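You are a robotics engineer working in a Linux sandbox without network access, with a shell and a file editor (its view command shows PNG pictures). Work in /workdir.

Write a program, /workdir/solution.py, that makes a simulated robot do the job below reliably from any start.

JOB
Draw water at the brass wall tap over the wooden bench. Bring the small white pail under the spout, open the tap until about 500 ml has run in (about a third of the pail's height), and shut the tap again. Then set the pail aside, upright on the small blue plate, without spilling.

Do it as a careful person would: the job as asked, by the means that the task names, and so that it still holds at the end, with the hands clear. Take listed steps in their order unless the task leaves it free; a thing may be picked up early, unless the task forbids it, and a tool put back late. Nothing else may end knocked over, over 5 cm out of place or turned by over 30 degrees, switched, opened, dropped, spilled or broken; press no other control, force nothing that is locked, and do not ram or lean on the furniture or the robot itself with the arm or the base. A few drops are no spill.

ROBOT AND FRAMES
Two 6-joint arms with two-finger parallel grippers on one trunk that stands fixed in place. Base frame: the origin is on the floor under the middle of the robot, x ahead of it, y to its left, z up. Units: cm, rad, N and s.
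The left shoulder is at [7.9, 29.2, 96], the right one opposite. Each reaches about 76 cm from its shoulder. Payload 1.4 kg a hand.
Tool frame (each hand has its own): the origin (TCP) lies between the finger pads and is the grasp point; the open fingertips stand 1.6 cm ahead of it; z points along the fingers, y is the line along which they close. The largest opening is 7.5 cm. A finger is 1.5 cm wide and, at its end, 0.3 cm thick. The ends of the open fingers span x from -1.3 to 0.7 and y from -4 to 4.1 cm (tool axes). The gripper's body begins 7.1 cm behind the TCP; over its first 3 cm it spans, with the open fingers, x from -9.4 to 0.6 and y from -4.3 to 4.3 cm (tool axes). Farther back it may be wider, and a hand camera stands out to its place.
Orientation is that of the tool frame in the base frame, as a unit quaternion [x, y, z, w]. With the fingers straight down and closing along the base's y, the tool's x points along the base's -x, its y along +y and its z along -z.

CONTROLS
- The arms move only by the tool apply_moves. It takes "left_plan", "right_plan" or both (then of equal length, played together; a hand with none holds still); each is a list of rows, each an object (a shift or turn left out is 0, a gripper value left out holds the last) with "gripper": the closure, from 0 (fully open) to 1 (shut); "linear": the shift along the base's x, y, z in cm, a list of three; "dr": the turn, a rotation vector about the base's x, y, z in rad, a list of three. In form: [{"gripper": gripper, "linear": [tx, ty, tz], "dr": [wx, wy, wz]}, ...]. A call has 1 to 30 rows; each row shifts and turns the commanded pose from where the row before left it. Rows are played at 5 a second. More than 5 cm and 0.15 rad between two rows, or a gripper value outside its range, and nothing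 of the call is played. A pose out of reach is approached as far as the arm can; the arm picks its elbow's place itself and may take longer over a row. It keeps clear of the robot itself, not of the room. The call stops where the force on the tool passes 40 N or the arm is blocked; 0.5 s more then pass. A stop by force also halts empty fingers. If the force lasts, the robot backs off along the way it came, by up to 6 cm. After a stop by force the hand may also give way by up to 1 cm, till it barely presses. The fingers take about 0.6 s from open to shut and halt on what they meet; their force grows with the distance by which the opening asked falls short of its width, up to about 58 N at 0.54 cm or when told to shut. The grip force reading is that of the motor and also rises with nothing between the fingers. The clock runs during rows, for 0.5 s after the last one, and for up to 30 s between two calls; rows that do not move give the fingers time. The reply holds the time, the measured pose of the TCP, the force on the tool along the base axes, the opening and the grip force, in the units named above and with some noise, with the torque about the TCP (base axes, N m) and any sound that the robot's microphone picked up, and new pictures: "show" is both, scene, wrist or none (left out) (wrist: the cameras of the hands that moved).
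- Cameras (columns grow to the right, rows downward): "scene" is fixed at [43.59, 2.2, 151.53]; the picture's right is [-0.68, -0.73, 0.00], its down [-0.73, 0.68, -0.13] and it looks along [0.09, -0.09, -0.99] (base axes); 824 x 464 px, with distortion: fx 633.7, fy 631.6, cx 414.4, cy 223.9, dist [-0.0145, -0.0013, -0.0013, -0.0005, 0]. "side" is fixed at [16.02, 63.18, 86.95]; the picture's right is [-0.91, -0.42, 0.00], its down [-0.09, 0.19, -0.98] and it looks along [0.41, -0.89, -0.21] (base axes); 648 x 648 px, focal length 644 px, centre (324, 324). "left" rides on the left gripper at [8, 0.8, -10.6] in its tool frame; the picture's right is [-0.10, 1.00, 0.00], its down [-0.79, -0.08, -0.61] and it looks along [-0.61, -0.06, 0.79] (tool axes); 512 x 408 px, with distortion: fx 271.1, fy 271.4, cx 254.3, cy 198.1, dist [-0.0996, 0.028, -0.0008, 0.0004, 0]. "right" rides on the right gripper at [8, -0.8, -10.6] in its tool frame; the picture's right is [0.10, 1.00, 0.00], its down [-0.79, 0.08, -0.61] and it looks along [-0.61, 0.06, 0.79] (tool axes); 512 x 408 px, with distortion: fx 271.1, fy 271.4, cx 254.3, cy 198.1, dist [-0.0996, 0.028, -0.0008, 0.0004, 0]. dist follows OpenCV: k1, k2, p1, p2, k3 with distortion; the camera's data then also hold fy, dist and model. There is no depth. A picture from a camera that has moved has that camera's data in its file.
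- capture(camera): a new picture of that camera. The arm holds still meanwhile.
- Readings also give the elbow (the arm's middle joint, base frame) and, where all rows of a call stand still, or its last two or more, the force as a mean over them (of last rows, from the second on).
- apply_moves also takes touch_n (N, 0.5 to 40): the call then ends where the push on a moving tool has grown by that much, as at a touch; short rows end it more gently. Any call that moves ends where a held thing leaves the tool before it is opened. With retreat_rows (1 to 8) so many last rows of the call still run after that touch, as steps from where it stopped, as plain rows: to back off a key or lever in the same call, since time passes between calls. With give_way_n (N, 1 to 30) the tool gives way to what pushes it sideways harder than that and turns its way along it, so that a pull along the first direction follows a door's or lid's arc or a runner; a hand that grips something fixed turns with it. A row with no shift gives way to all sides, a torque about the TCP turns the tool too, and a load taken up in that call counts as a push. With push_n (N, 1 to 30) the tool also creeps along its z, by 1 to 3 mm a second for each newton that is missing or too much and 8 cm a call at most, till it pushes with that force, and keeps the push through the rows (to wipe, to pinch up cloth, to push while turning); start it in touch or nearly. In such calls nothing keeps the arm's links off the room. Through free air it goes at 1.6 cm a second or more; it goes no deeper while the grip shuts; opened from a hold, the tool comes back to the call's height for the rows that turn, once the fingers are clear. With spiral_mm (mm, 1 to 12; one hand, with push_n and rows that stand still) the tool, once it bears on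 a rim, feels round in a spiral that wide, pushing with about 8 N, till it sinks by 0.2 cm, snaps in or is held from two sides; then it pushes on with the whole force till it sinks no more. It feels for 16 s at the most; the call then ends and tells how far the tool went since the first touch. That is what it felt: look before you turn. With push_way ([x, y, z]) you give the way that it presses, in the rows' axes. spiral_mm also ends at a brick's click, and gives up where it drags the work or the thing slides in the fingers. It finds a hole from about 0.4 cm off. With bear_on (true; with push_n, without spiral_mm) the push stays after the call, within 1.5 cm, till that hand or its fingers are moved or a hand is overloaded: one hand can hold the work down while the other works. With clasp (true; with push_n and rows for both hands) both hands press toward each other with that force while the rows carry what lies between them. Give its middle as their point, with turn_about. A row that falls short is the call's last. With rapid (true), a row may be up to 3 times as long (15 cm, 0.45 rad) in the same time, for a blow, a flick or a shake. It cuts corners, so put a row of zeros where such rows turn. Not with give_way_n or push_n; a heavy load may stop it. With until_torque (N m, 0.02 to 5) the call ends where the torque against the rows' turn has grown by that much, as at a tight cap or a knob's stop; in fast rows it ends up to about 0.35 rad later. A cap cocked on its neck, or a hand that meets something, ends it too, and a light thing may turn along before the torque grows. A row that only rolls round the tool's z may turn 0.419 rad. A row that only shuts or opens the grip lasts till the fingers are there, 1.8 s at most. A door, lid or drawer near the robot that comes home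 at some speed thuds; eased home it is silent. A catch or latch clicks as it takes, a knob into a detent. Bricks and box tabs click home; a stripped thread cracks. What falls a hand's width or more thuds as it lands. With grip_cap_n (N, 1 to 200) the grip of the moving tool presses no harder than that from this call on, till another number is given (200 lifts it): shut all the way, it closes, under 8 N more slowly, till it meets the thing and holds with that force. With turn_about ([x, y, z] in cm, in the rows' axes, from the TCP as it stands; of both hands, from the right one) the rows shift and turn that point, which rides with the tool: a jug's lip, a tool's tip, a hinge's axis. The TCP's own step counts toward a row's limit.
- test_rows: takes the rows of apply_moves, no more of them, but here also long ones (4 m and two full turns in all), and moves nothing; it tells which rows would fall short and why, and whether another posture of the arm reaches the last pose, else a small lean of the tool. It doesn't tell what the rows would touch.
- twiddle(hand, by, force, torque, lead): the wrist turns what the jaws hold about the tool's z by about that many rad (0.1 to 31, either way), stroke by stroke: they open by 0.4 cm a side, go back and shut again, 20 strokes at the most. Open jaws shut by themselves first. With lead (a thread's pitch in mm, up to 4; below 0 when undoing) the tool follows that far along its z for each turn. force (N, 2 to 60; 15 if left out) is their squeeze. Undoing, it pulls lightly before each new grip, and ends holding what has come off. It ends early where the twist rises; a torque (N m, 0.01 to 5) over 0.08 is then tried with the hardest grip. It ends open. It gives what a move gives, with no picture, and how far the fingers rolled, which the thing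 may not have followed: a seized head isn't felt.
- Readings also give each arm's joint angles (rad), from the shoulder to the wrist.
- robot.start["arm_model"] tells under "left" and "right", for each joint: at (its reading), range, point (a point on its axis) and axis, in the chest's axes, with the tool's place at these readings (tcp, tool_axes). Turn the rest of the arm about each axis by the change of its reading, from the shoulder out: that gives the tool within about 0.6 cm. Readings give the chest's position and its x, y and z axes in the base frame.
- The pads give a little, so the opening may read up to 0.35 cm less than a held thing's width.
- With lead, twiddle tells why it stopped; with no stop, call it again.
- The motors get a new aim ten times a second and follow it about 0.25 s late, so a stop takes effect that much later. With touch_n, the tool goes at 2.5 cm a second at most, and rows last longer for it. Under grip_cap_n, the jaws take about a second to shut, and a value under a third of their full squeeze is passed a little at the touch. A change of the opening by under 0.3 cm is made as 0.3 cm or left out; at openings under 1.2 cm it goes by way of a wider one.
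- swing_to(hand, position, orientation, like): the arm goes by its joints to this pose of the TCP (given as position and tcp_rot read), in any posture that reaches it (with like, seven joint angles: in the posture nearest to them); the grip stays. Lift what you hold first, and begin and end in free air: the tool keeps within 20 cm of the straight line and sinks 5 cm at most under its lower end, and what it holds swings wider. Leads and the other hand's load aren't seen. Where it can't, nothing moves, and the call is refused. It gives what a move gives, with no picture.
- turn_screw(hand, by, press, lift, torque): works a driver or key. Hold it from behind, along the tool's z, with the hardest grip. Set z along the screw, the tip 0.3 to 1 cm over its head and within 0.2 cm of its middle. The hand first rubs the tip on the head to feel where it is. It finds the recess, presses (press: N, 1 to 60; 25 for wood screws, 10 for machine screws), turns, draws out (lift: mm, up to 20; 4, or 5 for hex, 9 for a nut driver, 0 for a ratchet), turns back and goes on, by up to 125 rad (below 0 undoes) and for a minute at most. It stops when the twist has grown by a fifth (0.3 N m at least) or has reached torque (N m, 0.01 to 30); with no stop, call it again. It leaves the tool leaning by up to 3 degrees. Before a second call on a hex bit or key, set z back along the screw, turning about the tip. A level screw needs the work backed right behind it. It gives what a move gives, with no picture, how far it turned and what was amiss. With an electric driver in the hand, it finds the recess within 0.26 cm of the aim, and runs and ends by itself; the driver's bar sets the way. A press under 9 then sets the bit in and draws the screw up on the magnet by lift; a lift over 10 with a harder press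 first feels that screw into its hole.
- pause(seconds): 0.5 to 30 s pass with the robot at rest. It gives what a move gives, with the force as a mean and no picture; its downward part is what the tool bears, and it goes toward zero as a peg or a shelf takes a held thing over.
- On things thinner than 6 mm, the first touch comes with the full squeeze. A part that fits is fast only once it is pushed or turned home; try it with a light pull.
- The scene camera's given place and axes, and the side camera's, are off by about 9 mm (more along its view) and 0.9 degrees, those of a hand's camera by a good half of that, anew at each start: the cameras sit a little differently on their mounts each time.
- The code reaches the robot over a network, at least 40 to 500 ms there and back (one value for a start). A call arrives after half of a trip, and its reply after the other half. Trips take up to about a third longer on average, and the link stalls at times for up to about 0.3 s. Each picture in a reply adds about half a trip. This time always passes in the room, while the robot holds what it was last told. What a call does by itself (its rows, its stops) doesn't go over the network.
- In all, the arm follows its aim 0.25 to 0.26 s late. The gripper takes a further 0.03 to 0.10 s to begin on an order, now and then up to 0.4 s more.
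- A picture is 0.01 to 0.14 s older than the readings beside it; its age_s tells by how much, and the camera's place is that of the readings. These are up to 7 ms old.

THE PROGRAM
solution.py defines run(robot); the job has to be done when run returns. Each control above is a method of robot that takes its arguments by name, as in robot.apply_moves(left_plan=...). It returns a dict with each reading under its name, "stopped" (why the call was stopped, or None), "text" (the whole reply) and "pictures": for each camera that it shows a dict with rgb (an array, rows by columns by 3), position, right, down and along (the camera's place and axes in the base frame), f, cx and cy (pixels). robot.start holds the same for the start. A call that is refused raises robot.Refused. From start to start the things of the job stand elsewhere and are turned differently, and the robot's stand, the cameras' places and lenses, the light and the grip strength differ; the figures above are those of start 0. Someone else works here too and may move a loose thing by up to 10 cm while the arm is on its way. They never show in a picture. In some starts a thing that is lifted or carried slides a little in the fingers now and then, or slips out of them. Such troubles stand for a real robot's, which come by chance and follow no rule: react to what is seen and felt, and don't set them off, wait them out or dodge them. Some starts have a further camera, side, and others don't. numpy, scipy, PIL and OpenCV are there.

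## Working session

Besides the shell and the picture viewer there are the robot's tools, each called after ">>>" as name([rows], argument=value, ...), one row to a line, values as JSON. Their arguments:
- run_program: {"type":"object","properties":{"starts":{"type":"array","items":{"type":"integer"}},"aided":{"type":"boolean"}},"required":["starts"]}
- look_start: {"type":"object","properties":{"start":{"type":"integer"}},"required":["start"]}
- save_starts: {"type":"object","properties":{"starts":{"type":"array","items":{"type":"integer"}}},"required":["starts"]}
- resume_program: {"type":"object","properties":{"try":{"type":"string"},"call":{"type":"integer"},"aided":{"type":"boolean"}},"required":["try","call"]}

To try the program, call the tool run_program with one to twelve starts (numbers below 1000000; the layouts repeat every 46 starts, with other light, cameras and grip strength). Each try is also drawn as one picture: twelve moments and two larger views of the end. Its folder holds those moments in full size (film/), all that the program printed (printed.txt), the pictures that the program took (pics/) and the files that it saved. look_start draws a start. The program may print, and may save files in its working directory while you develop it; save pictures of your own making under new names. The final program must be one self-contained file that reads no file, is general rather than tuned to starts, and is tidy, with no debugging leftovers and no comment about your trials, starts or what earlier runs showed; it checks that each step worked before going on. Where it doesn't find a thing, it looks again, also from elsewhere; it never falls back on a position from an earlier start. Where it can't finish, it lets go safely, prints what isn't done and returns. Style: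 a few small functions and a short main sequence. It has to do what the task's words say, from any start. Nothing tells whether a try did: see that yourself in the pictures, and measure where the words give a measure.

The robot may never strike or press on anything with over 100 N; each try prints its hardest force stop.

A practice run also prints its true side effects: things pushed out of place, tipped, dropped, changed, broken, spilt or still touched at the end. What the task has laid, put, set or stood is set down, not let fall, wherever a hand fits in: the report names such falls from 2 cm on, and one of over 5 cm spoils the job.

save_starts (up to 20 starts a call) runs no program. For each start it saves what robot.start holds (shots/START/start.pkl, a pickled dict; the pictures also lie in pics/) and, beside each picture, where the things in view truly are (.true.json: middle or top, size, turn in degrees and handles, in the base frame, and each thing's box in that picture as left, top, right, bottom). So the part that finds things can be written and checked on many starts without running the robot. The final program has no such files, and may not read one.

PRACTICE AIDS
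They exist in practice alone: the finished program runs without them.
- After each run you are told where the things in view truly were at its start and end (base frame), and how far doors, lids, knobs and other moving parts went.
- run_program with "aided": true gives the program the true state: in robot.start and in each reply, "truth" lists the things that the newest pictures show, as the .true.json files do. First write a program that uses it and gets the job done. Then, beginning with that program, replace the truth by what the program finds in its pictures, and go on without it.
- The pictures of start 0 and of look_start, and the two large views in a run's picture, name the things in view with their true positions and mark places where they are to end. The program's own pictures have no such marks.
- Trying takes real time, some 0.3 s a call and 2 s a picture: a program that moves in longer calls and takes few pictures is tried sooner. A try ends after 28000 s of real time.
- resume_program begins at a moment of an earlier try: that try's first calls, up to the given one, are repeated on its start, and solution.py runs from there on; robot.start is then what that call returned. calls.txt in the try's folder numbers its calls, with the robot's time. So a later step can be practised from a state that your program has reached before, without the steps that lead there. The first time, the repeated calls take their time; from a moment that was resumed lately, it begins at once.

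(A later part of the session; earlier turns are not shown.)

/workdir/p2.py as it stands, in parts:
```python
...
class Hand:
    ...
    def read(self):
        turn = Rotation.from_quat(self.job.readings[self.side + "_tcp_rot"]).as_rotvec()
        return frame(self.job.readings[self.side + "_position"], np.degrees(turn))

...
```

```bash
cd /workdir; cat p2.py
```

```text
def find_fingertips(view, width):
    """How far the fingertips appear from where they belong, for a view placed in the tool frame; None if unclear."""
    expected = np.array([[0.7, side * (width / 2 + 0.15), 1.6] for side in (-1, 1)])
    rays = []
    for u, v in view.pixels(expected).round().astype(int) - 28:
        dark = view.light[v:v + 60, u:u + 56] < -0.6
        labels = cv2.connectedComponents(dark.astype(np.uint8))[1]
        rows, columns = np.nonzero(dark & np.isin(labels, labels[-1]))
        if len(rows) < 30 or rows.min() == 0 or np.sum(rows < rows.min() + 10) > 110:
            return None
        tip = np.array([u + columns[rows <= rows.min() + 1].mean(), v + rows.min()])
        rays.append(view.camera[:3, :3] @ np.r_[(tip - view.centre) / view.focal, 1])
    depths, miss = np.linalg.lstsq(np.c_[-rays[0], rays[1]], expected[1] - expected[0], rcond=None)[:2]
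    shift = view.camera[:3, 3] + depths @ rays / 2 - expected.mean(0)
    return shift if norm(shift) < 2 and miss < 0.3 ** 2 else None


# ---------------------------------------------------------------- moving

LEAD, SLACK, REACH = 6.5, 2.7, 49.3     # see Hand.follow; the most that an arm stretches with ease
SAG = np.array([(2.1, 0, 3.5), (0, -5.6, 0)]) / 500     # outward and upward shift, and turn, that bear 1 ml


def aim(position, heading, tilt):
    """A tool pose with the fingers swung up from straight down by tilt, toward heading."""
    return frame(position, (0, 0, heading)) @ frame(turn=(0, 180 - tilt, 0))


def change(start, end):
    """The shift and turn, about the base's axes, from one pose to another."""
    return np.r_[end[:3, 3] - start[:3, 3], turn_of(end @ inv(start))]


def changed(pose, by):
    return frame(pose[:3, 3] + by[:3], by[3:]) @ frame(turn=turn_of(pose))


def size(by):
    """The size of a change in cm, with three degrees counted as one."""
    return max(norm(by[:3]), norm(by[3:]) / 3)


class Hand:
    """One arm. fix is the true tool pose, and load the held pail's pose, each within the tool pose as read."""

    def __init__(self, job, side):
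        self.job, self.side, self.sign = job, side, 1 if side == "left" else -1
        self.shoulder = np.array([7.9, 29.2 * self.sign])
        self.fix, self.load, self.borne, self.tips = np.eye(4), None, 0, []
        self.command, self.slack = self.read(), np.zeros(6)

    @property
    def width(self):
        return self.job.readings[self.side + "_grip_width"]

    @property
    def pinches(self):
        return 0.1 < self.width < 2

    def read(self):
        turn = Rotation.from_quat(self.job.readings[self.side + "_tcp_rot"]).as_rotvec()
        return frame(self.job.readings[self.side + "_position"], np.degrees(turn))

    def stretch(self, pose):
        """How far the arm stretches for a tool pose, from the shoulder to the first joint of the wrist."""
        wrist = (pose @ (-4.4, 0, -16.6, 1))[:3] - (6, 30 * self.sign, 96)
        link = np.array([pose[:2, 2] @ wrist[:2] / norm(wrist[:2]), pose[2, 2]])
        return norm((norm(wrist[:2]) - 2, wrist[2]) - 7.4 * link / norm(link))

    def within_reach(self, pose):
        """A true tool pose, drawn back toward the shoulder where the arm would be stretched too far."""
        way, excess = self.shoulder - pose[:2, 3], max(self.stretch(pose @ inv(self.fix)) - REACH, 0)
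        return frame((*(excess * way / norm(way)), 0)) @ pose

    def play(self, rows, **options):
        return self.job.note(self.job.robot.apply_moves(**{self.side + "_plan": rows}, **options))

    def grip(self, width):
        self.play([{"gripper": 1 - width / 7.5}])

    def follow(self, poses, pace=1.0, start=None):
        """Move the command as from start (else the pose as read) through these poses, easing in and out.

        A laden arm that comes to rest over LEAD behind its command counts as blocked. So the command then drops back
        by some slack, too little to undo the joints' friction, and takes that slack up again in the next move.
        """
        before, lead = self.read(), change(self.read(), self.command)
        start = before if start is None else start
        way = np.array([change(start, pose) for pose in [start, *poses]])
        legs = np.diff(way, axis=0)
        effort = np.r_[0, np.cumsum(np.maximum(norm(legs[:, :3], axis=1) / 2.8, norm(legs[:, 3:], axis=1) / 5))]
        share = (1 - np.cos(np.linspace(0, np.pi, int(min(effort[-1] / pace + size(self.slack) / 2 + 3.5, 27))))) / 2
        way = np.transpose([np.interp(min(effort[-1], 26) * share, effort, column) for column in way.T])
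        way, self.slack = way + np.outer(share, self.slack), np.zeros(6)
        leads = [change(pose, changed(self.command, way[-1])) for pose in (before, poses[-1])]
        worst = max(leads, key=lambda by: norm(by[:3]))
        if self.load is not None and norm(worst[:3]) > LEAD:
            self.slack = worst * min(norm(worst[:3]) - LEAD, SLACK) / norm(worst[:3])
            way = np.r_[way, way[-1] - np.outer((0, 0, 0.5, 1), self.slack)]
        turns = Rotation.from_rotvec(np.radians(way[:, 3:]))
        rows = zip(np.diff(way[:, :3], axis=0).tolist(), (turns[1:] * turns[:-1].inv()).as_rotvec().tolist())
        reply = self.play([{"linear": shift, "dr": turn} for shift, turn in rows])
        self.command = changed(self.read(), lead) if "out of reach" in reply["text"] else changed(self.command, way[-1])
        if reply["stopped"]:
            self.command, self.slack = self.read() if self.load is None else before, 0.7 * lead
        return reply["stopped"]

    def relax(self, pose=None):
        """Stop straining: take the command back to a pose, else to where the hand is."""
        self.slack = np.zeros(6)
        self.follow([self.read() if pose is None else pose], 0.25, self.command)

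    def go(self, *poses, point=None, pace=1.0, within=1.5, tries=3):
        """Take a point of the hand through these true poses, make up for the arm's lag, and tell what is left."""
        poses = [pose @ inv(self.fix if point is None else point) for pose in poses]
        for _ in range(tries):
            stopped = self.follow(poses, pace)
            poses, miss = poses[-1:], size(change(self.read(), poses[-1]))
            if stopped and miss > 2 * within:
                raise Trouble(f"the {self.side} arm {stopped}")
            if stopped or miss < within:
                break
        return miss

    def bear(self):
        """Raise the command by as much as the water that has newly come into the pail weighs the arm down."""
        water = self.job.volume - self.borne
        if water > 60:
            outward = frame(turn=(0, 0, bearing(self.read()[:2, 3] - self.shoulder)))[:3, :3]
            self.follow([changed(self.read(), np.ravel(water * SAG @ outward.T))], 0.35)
            self.borne += water

    def nudge(self, pose):
        """Move the held pail a short way, pushing on as far as friction can ask for; back off if it is held up."""
        command, miss, pushed = self.command, np.inf, 0
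        while miss > 0.6 and pushed < 6.4:
            if not self.pinches:
                raise Trouble("the pail slipped out of the fingers")
            miss = self.go(pose, point=self.load, pace=0.35, within=0.3, tries=1)
            pushed += max(miss, 1.3)
        if miss > 1.2:
            self.relax(command)
        return miss <= 1.2

    def bring(self, pose, stride):
        """Take the held pail to a pose in strides short enough for the soft arm, and tell whether it got there."""
        self.bear()
        start = self.read() @ self.load
        way = change(start, pose)
        for share in np.linspace(0, 1, 2 + int(size(way) / stride))[1:]:
            step = changed(start, share * way)
            step[2, 3] += max(0, min(self.job.height(pose), 1) - self.job.height(step))
            if not self.nudge(step):
                return False
        return True

    def heading(self, place):
        """The way to face a place so that the arm is neither stretched nor cramped, and the hand misses the spout."""
        way = place[:2] - self.shoulder
        easy = bearing(way) + self.sign * np.clip(1.5 * (norm(way) - 46), -30, 22)
        return np.interp(apart(place, self.job.spout()), (10, 20), (max(easy, -8), easy))

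    def watch(self, place, distance, aside=0):
        """Put the camera so far back from and above a place that it shows clear of the fingers."""
        way = place[:2] - self.shoulder
        back = norm(way) - np.clip(norm(way) - distance, 16, 42)
        above = max(distance, back)
        pose = frame(place, (0, 0, bearing(way) + aside)) @ aim((-back, 0, above), 0, 66 - bearing((back, above)))
        pose = pose @ frame((-8, 0, 10.6))
        if size(change(self.read() @ self.fix, pose)) > 3:
            self.go(pose, within=2.5)

    def rest(self):
        self.go(aim((30, 30 * self.sign, 88), 0, 10), within=3)

    def let_go(self):
        """Open the fingers and draw them back and up."""
        self.load, self.borne = None, 0
        self.grip(4.5)
        self.go(frame((0, 0, 4)) @ self.read() @ self.fix @ frame((0, 0, -6)), pace=0.5)
        self.grip(7.5)


# ---------------------------------------------------------------- the job

STANDING = (9, 9, 1, 5, 5, 0.01)           # doubts about the pail's state
CARRIED = (2, 2, 1.5, 6, 6, 0.01)
FALLEN = (9, 9, 1, 12, 12, 0.01)
ANYWHERE, FLAT = (22, 42), (0.01,) * 4     # doubts about a place on the bench; about a height and turn that are known
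HEADROOM = 61.0                            # the highest that the rim passes under the spout
WANTED, OPENING, FLOW = 495, 32, 23.2      # water in ml; turn of the tap; ml/s expected at that turn


class Job:
    def __init__(self, robot):
        self.robot, self.readings = robot, robot.start
        self.left, self.right = Hand(self, "left"), Hand(self, "right")
        self.tap = Thing("tap", tap_parts(), EDGE, (64, 0, TAP_Z), (15, 20, *FLAT))
        self.plate = Thing("plate", [ring(PLATE_RADIUS)], EDGE, (48, 0, PLATE_Z), (*ANYWHERE, *FLAT))
        self.pail = Thing("pail", [ring(RIM_RADIUS)], RIDGE, (48, -5, RIM_Z), (*ANYWHERE, 0.4, 1, 1, 0.01))
        self.things, self.surveyed = [self.tap, self.plate, self.pail], np.eye(4)
        self.seconds, self.flow, self.running, self.stoop, self.regrips = 0.0, FLOW, False, 0.0, 2

    @property
    def volume(self):
        return self.seconds * self.flow

    def note(self, reply):
        """Keep a reply's readings, and follow the held pail: as its curved wall slides out, the fingers close up."""
        widths = self.left.width, self.right.width
        self.readings = reply
        for hand, width in zip((self.left, self.right), widths):
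            if hand.load is not None and hand.pinches:
                hand.load = hand.load @ frame((0, 0, 4 * (hand.width - width)))
                pose = hand.read() @ hand.load
                self.pail.state, self.pail.doubt = np.r_[pose[:3, 3], turn_of(pose)], np.array(CARRIED)
            elif hand.load is not None:
                self.pail.state[2:], self.pail.doubt = (RIM_Z + 0.7, 0, 0, 0), np.array(FALLEN)
        return reply

    def other(self, hand):
        return self.left if hand is self.right else self.right

    def look(self, hand, things, sway=2.5):
        """Take a picture with this hand's camera and learn from it where these things and the hand are."""
        picture = hand.play([{"linear": [0, 0, 0]}], show="wrist")["pictures"][hand.side]
        axes = Rotation.from_matrix(np.transpose([picture["right"], picture["down"], picture["along"]]))
        mount = inv(hand.read()) @ frame(picture["position"], np.degrees(axes.as_rotvec()))
        view = View(picture, mount)
        shift = find_fingertips(view, hand.width) if 3 < hand.width < 7 else None
        hand.tips += [] if shift is None else [shift]
        mount = frame(-np.median(hand.tips or [np.zeros(3)], axis=0)) @ mount
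        view.camera = hand.read() @ hand.fix @ mount
        view.seen = recognise(view, things, [1.0] * 3 + [sway] * 3)
        hand.fix = inv(hand.read()) @ view.camera @ inv(mount)
        for thing in view.seen:
            thing.doubt[:2] = np.minimum(thing.doubt[:2], 0.01 if thing is self.tap else 9)
        return view

    def survey(self):
        """Find the three things; seen together they also tell how the right hand's camera is truly turned."""
        self.pail.doubt[:2] = self.plate.doubt[:2] = ANYWHERE
        seen, most = set(), 0
        for place in ((50, -10, 55), (55, 5, 60), (42, -25, 52), (42, 10, 50)):
            self.right.watch(np.array(place), 38)
            view = self.look(self.right, self.things, 4)
            seen.update(view.seen)
            if len(view.seen) > most:
                most, self.surveyed = len(view.seen), self.right.fix
            if len(seen) == 3:
                return
        raise Trouble("tap, plate and pail were not all found")

    def see(self, landmark, skip=0):
        """Get the pail and a landmark into one picture of the right hand's, from other places too if need be."""
        for distance, aside in ((27, 10), (30, 25), (32, -10), (40, 5))[skip:]:
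            self.right.fix = self.surveyed
            self.right.watch(0.6 * self.pail.at + 0.4 * landmark.at, distance, aside)
            view = self.look(self.right, self.things, 0.2)
            if self.pail in view.seen and landmark in view.seen:
                if self.left.load is not None:
                    self.left.load = inv(self.left.read()) @ self.pail.pose
                return view
        raise Trouble(f"the pail was not seen with the {landmark.name}")

    def locate(self):
        """Look for the pail: from close by where it fell, if it did, and else all over the bench."""
        self.left.rest()
        if self.pail.doubt[3] > 8:
            with suppress(Trouble):
                self.see(min(self.tap, self.plate, key=lambda thing: apart(thing.at, self.pail.at)))
                return
        self.survey()

    def spout(self):
        return (self.tap.at + SPOUT)[:2]

    def on_bench(self):
        """Whether the pail, if it stands, stands upright and clear of the plate."""
        return self.pail.lean < 6 and apart(self.pail.at, self.plate.at) > PLATE_RADIUS + BASE_RADIUS + 1

    def before_spout(self, distance):
        return self.spout() + distance * np.array([-0.76, 0.65])

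    def height(self, pose, margin=0.7):
        """How far the pail in this pose is above bench and plate, with the plate's rim taken wider by a margin."""
        base = ring(BASE_RADIUS, -PAIL_HEIGHT) @ pose.T
        radii = np.array([6.1, 8.6, PLATE_RADIUS, 9]) + margin * np.array([-1, -1, 1, 3])
        floor = np.interp(norm(base[:, :2] - self.plate.at[:2], axis=1), radii, (WELL_Z, PLATE_Z, PLATE_Z, BENCH_Z))
        return np.min(base[:, 2] - floor)

    def standing(self, hand, place, lean=0, margin=0):
        """The pail's pose with its mouth over a place, leant toward the spout, and its base just touching."""
        way = self.spout() - place
        pose = (frame((*place, 0), lean * np.cross((0, 0, 1), (*way, 0)) / norm(way))
                @ frame(turn=(0, 0, hand.heading(place) + 0.5 * lean)))
        return frame((0, 0, -self.height(pose, margin))) @ pose

    def carried(self, hand, place):
        """The pail's pose when carried at a place: low, and where room is short ducking under the spout."""
        gap = apart(place, self.spout())
        for lean in np.linspace(0, np.interp(gap, (3.5, 4.8, 8, 13), (0, 27, 27, 0)), 15):
            pose = self.standing(hand, place, lean, np.clip(gap / 7, 0.7, 2))
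            room = HEADROOM + RIM_RADIUS * np.sin(np.radians(lean)) - pose[2, 3]
            if room > 1.95 or hand.stretch(pose @ inv(hand.load)) > REACH:
                break
        tight = min(room / 2 - 0.15, 1.2) - self.stoop
        return frame((0, 0, np.interp(gap, (4, 5.2, 8.4, 12), (1.2, tight, tight, 2.5)))) @ pose

    def hold(self, goal, landmark, within=1):
        """Bring the pail to a pose, and correct it till the right hand's camera shows it there."""
        for ease in (0, 0, 0.5, 1):
            pose, place = goal(), landmark.at.copy()
            if not self.left.bring(pose, 1.5 if self.volume else 3):
                self.stoop = min(self.stoop + 0.4, 0.8)
            self.see(landmark)
            if size(change(self.left.read() @ self.left.load, frame(landmark.at - place) @ pose)) < within + ease:
                return
        raise Trouble("the pail did not get to its place")

    def carry(self, hand, place):
        """Carry the pail to a place on a spiral round the spout, in legs that shorten toward it."""
        start, end = (complex(*(point - self.spout())) for point in (self.pail.at[:2], place))
        spiral = np.log(end / start)
        for share in np.linspace(0, 1, 2 + int(abs(spiral) / 0.27))[1:]:
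            step = start * np.exp(share * spiral)
            goal = lambda: self.carried(hand, self.spout() + (step.real, step.imag))
            if hand is self.left and abs(step) < 11:
                self.hold(goal, self.tap)
            elif hand.width < 0.45 and self.regrips and self.on_bench():
                self.regrips -= 1
                self.set_down(hand, self.pail.at[:2].copy())
                raise Trouble("the pail has slid too far in the fingers")
            elif not hand.bring(goal(), 3):
                raise Trouble("the pail was held up on its way")

    def faced(self, hand):
        """The pail's pose, turned the way that this hand faces it."""
        return self.pail.pose @ frame(turn=(0, 0, hand.heading(self.pail.at)))

    def pinch(self, hand, shift=(0, 0, 0), tilt=58):
        """A tool pose at or near the place where this hand pinches the pail's wall."""
        return self.faced(hand) @ frame((1.7, 6.3 * hand.sign, -2.4), (-5.7 * hand.sign, 0, 0)) @ aim(shift, 0, tilt)

    def strain(self, hand):
        """How far beyond its easy reach this arm has to stretch to pinch the pail."""
        return hand.stretch(self.pinch(hand) @ inv(hand.fix)) - REACH

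    def taker(self):
        """The hand to take the pail: the left one, unless the pail stands too far off for it."""
        far = apart(self.pail.at, self.left.shoulder) > 57 and apart(self.pail.at, self.spout()) > 8
        return self.right if far or self.strain(self.left) > max(1, self.strain(self.right)) else self.left

    def approach(self, hand):
        """Come down over the pail, following it with the hand's camera till it keeps its place."""
        self.other(hand).rest()
        hand.grip(6)
        for height in (13, 7, 7, 7):
            if self.on_bench():
                self.pail.state[2:], self.pail.doubt[2:5] = (RIM_Z, 0, 0, 0), (0.3, 1, 1)
            before = self.pail.at.copy()
            shy = np.interp(apart(before, self.spout()), (0, 12), (3, 0))
            hand.go(hand.within_reach(self.pinch(hand, (-4 - shy, (shy - 2) * hand.sign, height), 28)), within=1)
            if self.pail not in self.look(hand, self.things).seen:
                break
            if height < 10 and norm(self.pail.at - before) < 1.5:
                return
        raise Trouble("the pail is not where it was")

    def take(self, hand):
        """Pinch the pail's wall and lift it; the fingers' gap tells if the rim lies too deep or too shallow in them."""
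        self.approach(hand)
        if self.strain(hand) > 1 and hand is not self.taker():
            raise Trouble(f"the pail is out of the {hand.side} hand's reach")
        if size(change(hand.read(), hand.command)) > 2.5:
            hand.command = hand.read()
        if hand.go(self.pinch(hand, (-2, 0, 4.1), 52), self.pinch(hand), pace=0.6, within=0.7) > 0.7:
            hand.relax()
        for tries_left in (2, 1, 0):
            hand.grip(0)
            if 0.72 < hand.width < 1.6 or hand.width < 0.1 or not tries_left:
                break
            rise = frame((0, 0, 0.8 * np.sign(hand.width - 1)))
            hand.grip(5)
            hand.go(rise @ hand.read() @ hand.fix, pace=0.4, within=0.35)
        if not 0.4 < hand.width < 1.6:
            raise Trouble("the fingers missed the pail's rim")
        hand.load = inv(hand.read()) @ self.faced(hand)
        hand.bring(self.carried(hand, self.pail.at[:2]), 3)

    def set_down(self, hand, place):
        """Lower the pail till it stands at a place close below it, and take the hand away."""
        hand.follow([frame((0, 0, -1.5)) @ self.standing(hand, place) @ inv(hand.load)], pace=0.15)
        hand.relax()
        self.pail.state, self.pail.doubt = np.r_[self.standing(hand, place)[:3, 3], 0, 0, 0], np.array(STANDING)
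        hand.let_go()
        hand.rest()

    def free_spot(self):
        """The place on the bench nearest to the pail where either hand can pinch it."""
        x, y = np.meshgrid(self.tap.at[0] + np.arange(-25, -5), np.arange(-35, 25))
        spots = np.c_[x.ravel(), y.ravel()]
        away = lambda place: norm(spots - place[:2], axis=1)
        lack = np.max([away(self.left.shoulder) - 52, away(self.right.shoulder) - 56,
                       18.5 - away(self.plate.at), 16 - away(self.spout()), 0 * x.ravel()], axis=0)
        return spots[np.argmin(30 * lack + away(self.pail.at))]

    def fetch(self):
        """Get the pail into the left hand; the right hand first passes it over if it stands too far off."""
        if self.taker() is self.right:
            self.take(self.right)
            self.carry(self.right, self.free_spot())
            self.set_down(self.right, self.pail.at[:2].copy())
        self.take(self.left)

    def grasp_tap(self):
        """Pinch the end of the tap's front rod."""
        hand, cross = self.right, self.tap.pose
        hand.grip(4.5)
        for back, above, sway in ((11, 1, 2.5), (7, 0.5, 0.5)):
            hand.go(cross @ aim((-back, 0, above), 0, 72), within=0.8)
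            if not self.look(hand, [self.tap], sway).seen:
                raise Trouble("the tap was not seen between the fingers")
        hand.go(self.tap.pose @ aim((-3.4, 0, 0.2), 0, 72), pace=0.4, within=0.3)
        hand.grip(0)
        if not 0.6 < hand.width < 1.5:
            raise Trouble("the fingers missed the tap")

    def work_tap(self, seconds):
        """Let the water run for so long, press the tap shut against its stop and let go."""
        self.grasp_tap()
        hand, angle, held = self.right, self.tap.state[5], self.right.read()
        axis = (held @ inv(held @ hand.fix) @ frame(self.tap.at))[:3, 3]
        swing = lambda to: frame(axis, (0, 0, to - angle)) @ frame(-axis) @ held
        self.running, opening, began = True, OPENING if seconds else angle, self.readings["clock"]
        left_over = lambda: began + seconds - self.readings["clock"]
        stopped = hand.follow([swing(to) for to in np.linspace(angle, opening, 5)[1:]])
        while left_over() > 0.4 and self.left.pinches and not stopped:
            self.note(self.robot.pause(seconds=float(np.clip(left_over() - 0.3, 0.5, 1.2))))
        self.seconds += seconds - left_over() if seconds else 0
        closing = [swing(to) for to in np.linspace(opening, 0, 5)[1:]] + [frame((0, 1.2, 0)) @ swing(-6)]
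        for _ in range(3):
            stopped = hand.follow(closing, start=None if stopped else swing(opening))
            if not stopped:
                break
        hand.follow([swing(-2)], start=closing[-1])
        self.tap.state[5] = 0
        hand.let_go()

    def check_shut(self):
        """See from above how the tap's cross stands, and shut the tap again till it is back in its place."""
        for _ in range(3):
            self.right.fix = self.surveyed
            self.right.watch(self.tap.at + 0.75 * SPOUT, 27)
            self.tap.doubt[5] = 20
            seen = self.look(self.right, self.things, 0.2).seen
            self.tap.doubt[5] = 0.01
            if self.tap in seen and self.tap.state[5] < 4:
                self.tap.state[5], self.running = 0, False
                return
            self.work_tap(0)
        raise Trouble("the tap did not shut")

    def measure(self, landmark):
        """Check the timed volume against the water line, and correct the tap's flow where two views tell against it."""
        amounts = []
        for skip in range(3):
            amount = gauge(self.see(landmark, skip), self.pail)
            if abs(amount - self.volume) < (0.1 + self.pail.lean / 60) * self.volume:
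                return
            if any(abs(amount - other) < 0.1 * other for other in amounts):
                self.flow = amount / self.seconds
                return
            amounts.append(amount)
        print("The water line is unclear; going by the time that the tap ran.")

    def fill(self):
        """Hold the pail under the spout, leant clear of the right hand, and draw in goes, measuring after each."""
        hand, place = self.left, self.before_spout(3.5)
        if apart(self.pail.at, self.spout()) > 10:
            self.carry(hand, self.before_spout(10))
        self.carry(hand, place)
        under = lambda: frame((0, 0, 1.6)) @ self.standing(hand, self.before_spout(3.2), -14, 1)
        for _ in range(4):
            if size(change(hand.read() @ hand.load, frame((0, 0, -1.6)) @ under())) > 2:
                self.hold(under, self.tap, 1.5)
            self.work_tap(min(WANTED - self.volume, 280) / self.flow)
            self.check_shut()
            if self.volume > 0.8 * WANTED:
                self.hold(lambda: self.carried(hand, place), self.tap)
            self.measure(self.tap)
            if self.volume > 0.9 * WANTED:
                return
        raise Trouble("the water did not rise in the pail")

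    def serve(self):
        """Carry the pail to the plate, after it if it has been moved, and stand it in its middle."""
        hand = self.left
        for _ in range(3):
            place = self.plate.at[:2].copy()
            if apart(place, self.spout()) > 10 > apart(self.pail.at, self.spout()):
                self.carry(hand, self.before_spout(10))
            self.carry(hand, self.plate.at[:2])
            self.see(self.plate)
            if apart(self.plate.at, self.pail.at) < 3:
                break
        self.hold(lambda: frame((0, 0, 1.2)) @ self.standing(hand, self.plate.at[:2]), self.plate)
        self.set_down(hand, self.plate.at[:2])

    def inspect(self):
        """Make sure that the pail stands upright in the middle of the plate, with its water."""
        self.measure(self.plate)
        if apart(self.pail.at, self.plate.at) > 2 or self.pail.lean > 7:
            raise Trouble("the pail does not stand upright on the plate")
        if self.volume < 0.85 * WANTED:
            raise Trouble("the pail holds too little water")

    def secure(self):
        """Free each hand but a left one that holds the pail, and see that the tap is shut."""
        for hand in (self.right, self.left):
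            if hand.width < 7 and (hand.load is None or not hand.pinches):
                hand.let_go()
        if self.right.load is not None:
            self.set_down(self.right, self.pail.at[:2].copy())
        if self.running:
            self.check_shut()

    def work(self):
        """Do what is left of the job."""
        self.secure()
        if self.left.load is None:
            self.locate()
            self.fetch()
        if self.volume < 0.88 * WANTED:
            self.fill()
        self.serve()
        self.inspect()

    def leave(self):
        """Stand the pail where it is, if it is still held, and take both hands away."""
        if self.left.load is not None:
            self.set_down(self.left, self.pail.at[:2].copy())
        self.left.rest()
        self.right.rest()


def run(robot):
    job, done = Job(robot), False
    for _ in range(12):
        try:
            job.work()
            done = True
            break
        except (Trouble, robot.Refused) as trouble:
            print(f"Setback: {trouble}.")
    for step in (job.secure, job.leave):
        with suppress(Trouble, robot.Refused):
            step()
    print(f"About {job.volume:.0f} ml drawn; the tap", "may not be shut;" if job.running else "is shut;",
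          "the pail stands on the plate." if done else "NOT DONE: the filled pail is not standing on the plate.")
```

```bash
cd /workdir; cp solution.py solution_dev_v50.py; cat p1.py p2.py > solution.py; cp solution.py final_v50.py; python -m pyflakes solution.py 2>&1 | head; python -c "import ast;ast.parse(open('solution.py').read());print('ok')"; grep -n -i "truth\|open(\|pickle\|debug" solution.py; wc -l solution.py
```

```text
python3.13: No module named pyflakes
ok
787 solution.py
```

>>> run_program(starts=[5001,5005,5009,5013,5017,5021,5025,5029,5033,5037,5041,5045])

```text
start 5001: the program ran to its end; ended at 418 s after 202 calls; force stops 0; side effects: none; picture: runs/051_start5001/film.png
truly, at the start (base frame, cm): small berry pail middle [45.4, -39.5, 52.0], turned 101.0 degrees; side plate middle [51.1, 1.8, 46.2], turned 75.0 degrees; shower flow control middle [63.9, -27.5, 104.0], turned to 0.0 degrees (shut 0.0, open 90.0); tap head middle [64.1, -5.0, 73.5], turned to 0.0 degrees (shut 0.0, open 85.0)
truly, at the end (base frame, cm): small berry pail middle [52.0, 0.8, 52.7], turned 169.0 degrees; side plate middle [51.8, 1.0, 46.2], turned 77.0 degrees; shower flow control middle [63.9, -27.5, 104.0], turned to 0.0 degrees (shut 0.0, open 90.0); tap head middle [64.1, -5.0, 73.5], turned to -0.0 degrees (shut 0.0, open 85.0)
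truly, parts that move: shower flow control turns from 0 (shut) to 90 (open) degrees: 0 at the start, 0 to 0 on the way, 0 at the end; tap head turns from 0 (shut) to 85 (open) degrees: 0 at the start, 0 to 32.1 on the way, -0 at the end; shower heat control turns from 0 (shut) to 180 (open) degrees: 0 at the start, 0 to 0 on the way, 0 at the end
About 508 ml drawn; the tap is shut; the pail stands on the plate.

start 5005: the program ran to its end; ended at 364 s after 190 calls; force stops 0; side effects: none; picture: runs/051_start5005/film.png
truly, at the start (base frame, cm): small berry pail middle [49.7, -19.8, 52.0], turned -5.0 degrees; side plate middle [46.5, 7.1, 46.2], turned -80.0 degrees; shower flow control middle [63.9, -27.5, 104.0], turned to 0.0 degrees (shut 0.0, open 90.0); tap head middle [64.1, -5.0, 73.5], turned to 0.0 degrees (shut 0.0, open 85.0)
truly, at the end (base frame, cm): small berry pail middle [46.0, 7.3, 52.7], turned 18.0 degrees; side plate middle [46.1, 7.3, 46.2], turned -82.0 degrees; shower flow control middle [63.9, -27.5, 104.0], turned to 0.0 degrees (shut 0.0, open 90.0); tap head middle [64.1, -5.0, 73.5], turned to -0.0 degrees (shut 0.0, open 85.0)
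truly, parts that move: shower flow control turns from 0 (shut) to 90 (open) degrees: 0 at the start, 0 to 0 on the way, 0 at the end; tap head turns from 0 (shut) to 85 (open) degrees: 0 at the start, 0 to 30.6 on the way, -0 at the end
About 487 ml drawn; the tap is shut; the pail stands on the plate.

start 5009: the program ran to its end; ended at 377 s after 225 calls; force stops 0; side effects: none; picture: runs/051_start5009/film.png
truly, at the start (base frame, cm): small berry pail middle [54.5, -32.8, 52.0], turned 49.0 degrees; side plate middle [53.7, 9.9, 46.2], turned -32.0 degrees; shower heat control middle [68.9, -47.5, 104.0], turned to 0.0 degrees (shut 0.0, open 180.0)
truly, at the end (base frame, cm): small berry pail middle [54.2, 8.9, 52.7], turned 83.0 degrees; side plate middle [54.0, 9.1, 46.2], turned -28.0 degrees; shower flow control middle [68.9, -22.5, 104.0], turned to 0.0 degrees (shut 0.0, open 90.0)
truly, parts that move: shower heat control turns from 0 (shut) to 180 (open) degrees: 0 at the start, 0 to 0 on the way, 0 at the end; shower flow control turns from 0 (shut) to 90 (open) degrees: 0 at the start, 0 to 0 on the way, 0 at the end; tap head turns from 0 (shut) to 85 (open) degrees: 0 at the start, 0 to 32 on the way, -0 at the end
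Setback: the pail has slid too far in the fingers.
Setback: the pail did not get to its place.
Setback: the left arm stopped in row 8 (left hand): the arm was blocked; the commanded pose is now the measured one.
About 501 ml drawn; the tap is shut; the pail stands on the plate.

start 5013: the program ran to its end; ended at 389 s after 192 calls; force stops 0; side effects: none; picture: runs/051_start5013/film.png
truly, at the start (base frame, cm): small berry pail middle [32.1, -33.0, 52.0], turned 0.0 degrees; side plate middle [41.2, -4.1, 46.2], turned -166.0 degrees; shower flow control middle [58.9, -22.5, 104.0], turned to 0.0 degrees (shut 0.0, open 90.0); tap head middle [59.1, 0.0, 73.5], turned to 0.0 degrees (shut 0.0, open 85.0); shower heat control middle [58.9, -47.5, 104.0], turned to 0.0 degrees (shut 0.0, open 180.0)
truly, at the end (base frame, cm): small berry pail middle [41.9, -5.6, 53.0], turned 75.0 degrees; side plate middle [41.8, -5.3, 46.2], turned -165.0 degrees; shower flow control middle [58.9, -22.5, 104.0], turned to 0.0 degrees (shut 0.0, open 90.0); shower heat control middle [58.9, -47.5, 104.0], turned to 0.0 degrees (shut 0.0, open 180.0); tap head middle [59.1, 0.0, 73.5], turned to -0.0 degrees (shut 0.0, open 85.0)
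truly, parts that move: shower flow control turns from 0 (shut) to 90 (open) degrees: 0 at the start, 0 to 0 on the way, 0 at the end; tap head turns from 0 (shut) to 85 (open) degrees: 0 at the start, 0 to 31.5 on the way, -0 at the end; shower heat control turns from 0 (shut) to 180 (open) degrees: 0 at the start, 0 to 0 on the way, 0 at the end
About 501 ml drawn; the tap is shut; the pail stands on the plate.

start 5017: the program ran to its end; ended at 357 s after 190 calls; force stops 0; side effects: none; picture: runs/051_start5017/film.png
truly, at the start (base frame, cm): small berry pail middle [44.9, -15.1, 52.0], turned -76.0 degrees; side plate middle [44.1, 4.1, 46.2], turned 177.0 degrees; shower flow control middle [68.9, -22.5, 104.0], turned to 0.0 degrees (shut 0.0, open 90.0)
truly, at the end (base frame, cm): small berry pail middle [44.9, 2.9, 52.9], turned -91.0 degrees; side plate middle [44.7, 3.0, 46.2], turned 180.0 degrees; shower flow control middle [68.9, -22.5, 104.0], turned to 0.0 degrees (shut 0.0, open 90.0)
truly, parts that move: shower flow control turns from 0 (shut) to 90 (open) degrees: 0 at the start, 0 to 0 on the way, 0 at the end; tap head turns from 0 (shut) to 85 (open) degrees: 0 at the start, 0 to 31.9 on the way, -0 at the end; shower heat control turns from 0 (shut) to 180 (open) degrees: 0 at the start, 0 to 0 on the way, 0 at the end
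About 508 ml drawn; the tap is shut; the pail stands on the plate.

start 5021: the program ran to its end; ended at 310 s after 191 calls; force stops 0; side effects: none; picture: runs/051_start5021/film.png
truly, at the start (base frame, cm): small berry pail middle [47.3, -28.4, 52.0], turned -84.0 degrees; side plate middle [37.3, 0.7, 46.2], turned 120.0 degrees; shower flow control middle [58.9, -17.5, 104.0], turned to 0.0 degrees (shut 0.0, open 90.0); tap head middle [59.1, 5.0, 73.5], turned to 0.0 degrees (shut 0.0, open 85.0); shower heat control middle [58.9, -42.5, 104.0], turned to 0.0 degrees (shut 0.0, open 180.0)
truly, at the end (base frame, cm): small berry pail middle [37.6, -0.7, 52.7], turned -53.0 degrees; side plate middle [37.5, -0.6, 46.2], turned 124.0 degrees; shower flow control middle [58.9, -17.5, 104.0], turned to 0.0 degrees (shut 0.0, open 90.0); shower heat control middle [58.9, -42.5, 104.0], turned to 0.0 degrees (shut 0.0, open 180.0); tap head middle [59.1, 5.0, 73.5], turned to -0.0 degrees (shut 0.0, open 85.0)
truly, parts that move: shower flow control turns from 0 (shut) to 90 (open) degrees: 0 at the start, 0 to 0 on the way, 0 at the end; tap head turns from 0 (shut) to 85 (open) degrees: 0 at the start, 0 to 31 on the way, -0 at the end; shower heat control turns from 0 (shut) to 180 (open) degrees: 0 at the start, 0 to 0 on the way, 0 at the end
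About 501 ml drawn; the tap is shut; the pail stands on the plate.

start 5025: the program ran to its end; ended at 422 s after 215 calls; force stops 0; side effects: none; picture: runs/051_start5025/film.png
truly, at the start (base frame, cm): small berry pail middle [38.9, -25.2, 52.0], turned 51.0 degrees; side plate middle [43.7, -3.1, 46.2], turned 82.0 degrees; tap head middle [64.1, 0.0, 73.5], turned to 0.0 degrees (shut 0.0, open 85.0); shower flow control middle [63.9, -22.5, 104.0], turned to 0.0 degrees (shut 0.0, open 90.0)
truly, at the end (base frame, cm): small berry pail middle [43.8, -4.0, 52.7], turned 66.0 degrees; side plate middle [43.7, -4.0, 46.2], turned 87.0 degrees; shower flow control middle [63.9, -22.5, 104.0], turned to 0.0 degrees (shut 0.0, open 90.0)
truly, parts that move: tap head turns from 0 (shut) to 85 (open) degrees: 0 at the start, 0 to 31.5 on the way, -0 at the end; shower flow control turns from 0 (shut) to 90 (open) degrees: 0 at the start, 0 to 0 on the way, 0 at the end
About 496 ml drawn; the tap is shut; the pail stands on the plate.

start 5029: the program ran to its end; ended at 405 s after 254 calls; force stops 1, the hardest at 40 N; side effects: none; picture: runs/051_start5029/film.png
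truly, at the start (base frame, cm): small berry pail middle [46.4, -11.5, 52.0], turned 22.0 degrees; side plate middle [50.6, 23.8, 46.2], turned 70.0 degrees; shower flow control middle [68.9, -22.5, 104.0], turned to 0.0 degrees (shut 0.0, open 90.0); tap head middle [69.1, 0.0, 73.5], turned to 0.0 degrees (shut 0.0, open 85.0)
truly, at the end (base frame, cm): small berry pail middle [52.8, 23.0, 52.7], turned 56.0 degrees; side plate middle [53.1, 22.9, 46.2], turned 71.0 degrees; shower flow control middle [68.9, -22.5, 104.0], turned to 0.0 degrees (shut 0.0, open 90.0)
truly, parts that move: shower flow control turns from 0 (shut) to 90 (open) degrees: 0 at the start, 0 to 0 on the way, 0 at the end; tap head turns from 0 (shut) to 85 (open) degrees: 0 at the start, 0 to 1.1 on the way, -0 at the end; shower heat control turns from 0 (shut) to 180 (open) degrees: 0 at the start, 0 to 0 on the way, 0 at the end
The water line is unclear; going by the time that the tap ran.
The water line is unclear; going by the time that the tap ran.
The water line is unclear; going by the time that the tap ran.
The water line is unclear; going by the time that the tap ran.
The water line is unclear; going by the time that the tap ran.
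About 464 ml drawn; the tap is shut; the pail stands on the plate.

start 5033: the program ran to its end; ended at 338 s after 175 calls; force stops 0; side effects: none; picture: runs/051_start5033/film.png
truly, at the start (base frame, cm): small berry pail middle [55.8, -29.4, 52.0], turned -147.0 degrees; side plate middle [50.0, 14.9, 46.2], turned 106.0 degrees; tap head middle [69.1, 0.0, 73.5], turned to 0.0 degrees (shut 0.0, open 85.0); shower heat control middle [68.9, -47.5, 104.0], turned to 0.0 degrees (shut 0.0, open 180.0)
truly, at the end (base frame, cm): small berry pail middle [50.3, 14.0, 52.7], turned -103.0 degrees; side plate middle [50.3, 14.1, 46.2], turned 111.0 degrees; shower flow control middle [68.9, -22.5, 104.0], turned to 0.0 degrees (shut 0.0, open 90.0)
truly, parts that move: tap head turns from 0 (shut) to 85 (open) degrees: 0 at the start, 0 to 30.9 on the way, -0 at the end; shower heat control turns from 0 (shut) to 180 (open) degrees: 0 at the start, 0 to 0 on the way, 0 at the end; shower flow control turns from 0 (shut) to 90 (open) degrees: 0 at the start, 0 to 0 on the way, 0 at the end
About 513 ml drawn; the tap is shut; the pail stands on the plate.

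start 5037: the program ran to its end; ended at 362 s after 177 calls; force stops 0; side effects: none; picture: runs/051_start5037/film.png
truly, at the start (base frame, cm): small berry pail middle [48.4, -13.9, 52.0], turned 101.0 degrees; side plate middle [45.9, 7.6, 46.2], turned -160.0 degrees; shower flow control middle [63.9, -22.5, 104.0], turned to 0.0 degrees (shut 0.0, open 90.0); tap head middle [64.1, 0.0, 73.5], turned to 0.0 degrees (shut 0.0, open 85.0); shower heat control middle [63.9, -47.5, 104.0], turned to 0.0 degrees (shut 0.0, open 180.0)
truly, at the end (base frame, cm): small berry pail middle [44.4, 8.2, 52.7], turned 108.0 degrees; side plate middle [44.3, 8.5, 46.2], turned -156.0 degrees; shower flow control middle [63.9, -22.5, 104.0], turned to 0.0 degrees (shut 0.0, open 90.0); shower heat control middle [63.9, -47.5, 104.0], turned to 0.0 degrees (shut 0.0, open 180.0)
truly, parts that move: shower flow control turns from 0 (shut) to 90 (open) degrees: 0 at the start, 0 to 0 on the way, 0 at the end; tap head turns from 0 (shut) to 85 (open) degrees: 0 at the start, 0 to 30.5 on the way, -0 at the end; shower heat control turns from 0 (shut) to 180 (open) degrees: 0 at the start, 0 to 0 on the way, 0 at the end
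About 506 ml drawn; the tap is shut; the pail stands on the plate.

start 5041: the program ran to its end; ended at 293 s after 177 calls; force stops 0; side effects: none; picture: runs/051_start5041/film.png
truly, at the start (base frame, cm): small berry pail middle [44.6, -24.1, 52.0], turned -35.0 degrees; side plate middle [43.0, 9.3, 46.2], turned 37.0 degrees; shower flow control middle [63.9, -22.5, 104.0], turned to 0.0 degrees (shut 0.0, open 90.0); tap head middle [64.1, 0.0, 73.5], turned to 0.0 degrees (shut 0.0, open 85.0); shower heat control middle [63.9, -47.5, 104.0], turned to 0.0 degrees (shut 0.0, open 180.0)
truly, at the end (base frame, cm): small berry pail middle [43.5, 8.3, 52.9], turned -13.0 degrees; side plate middle [43.5, 8.5, 46.2], turned 39.0 degrees; shower flow control middle [63.9, -22.5, 104.0], turned to 0.0 degrees (shut 0.0, open 90.0); shower heat control middle [63.9, -47.5, 104.0], turned to 0.0 degrees (shut 0.0, open 180.0)
truly, parts that move: shower flow control turns from 0 (shut) to 90 (open) degrees: 0 at the start, 0 to 0 on the way, 0 at the end; tap head turns from 0 (shut) to 85 (open) degrees: 0 at the start, 0 to 31.6 on the way, -0 at the end; shower heat control turns from 0 (shut) to 180 (open) degrees: 0 at the start, 0 to 0 on the way, 0 at the end
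About 501 ml drawn; the tap is shut; the pail stands on the plate.

start 5045: the program ran to its end; ended at 295 s after 165 calls; force stops 0; side effects: none; picture: runs/051_start5045/film.png
truly, at the start (base frame, cm): small berry pail middle [53.9, -11.4, 52.0], turned 137.0 degrees; side plate middle [51.7, 12.3, 46.2], turned -91.0 degrees; shower flow control middle [63.9, -17.5, 104.0], turned to 0.0 degrees (shut 0.0, open 90.0); tap head middle [64.1, 5.0, 73.5], turned to 0.0 degrees (shut 0.0, open 85.0)
truly, at the end (base frame, cm): small berry pail middle [53.1, 11.2, 52.9], turned 163.0 degrees; side plate middle [52.9, 11.3, 46.2], turned -88.0 degrees; shower flow control middle [63.9, -17.5, 104.0], turned to 0.0 degrees (shut 0.0, open 90.0)
truly, parts that move: shower flow control turns from 0 (shut) to 90 (open) degrees: 0 at the start, 0 to 0 on the way, 0 at the end; tap head turns from 0 (shut) to 85 (open) degrees: 0 at the start, 0 to 30.2 on the way, -0 at the end
About 501 ml drawn; the tap is shut; the pail stands on the plate.
```

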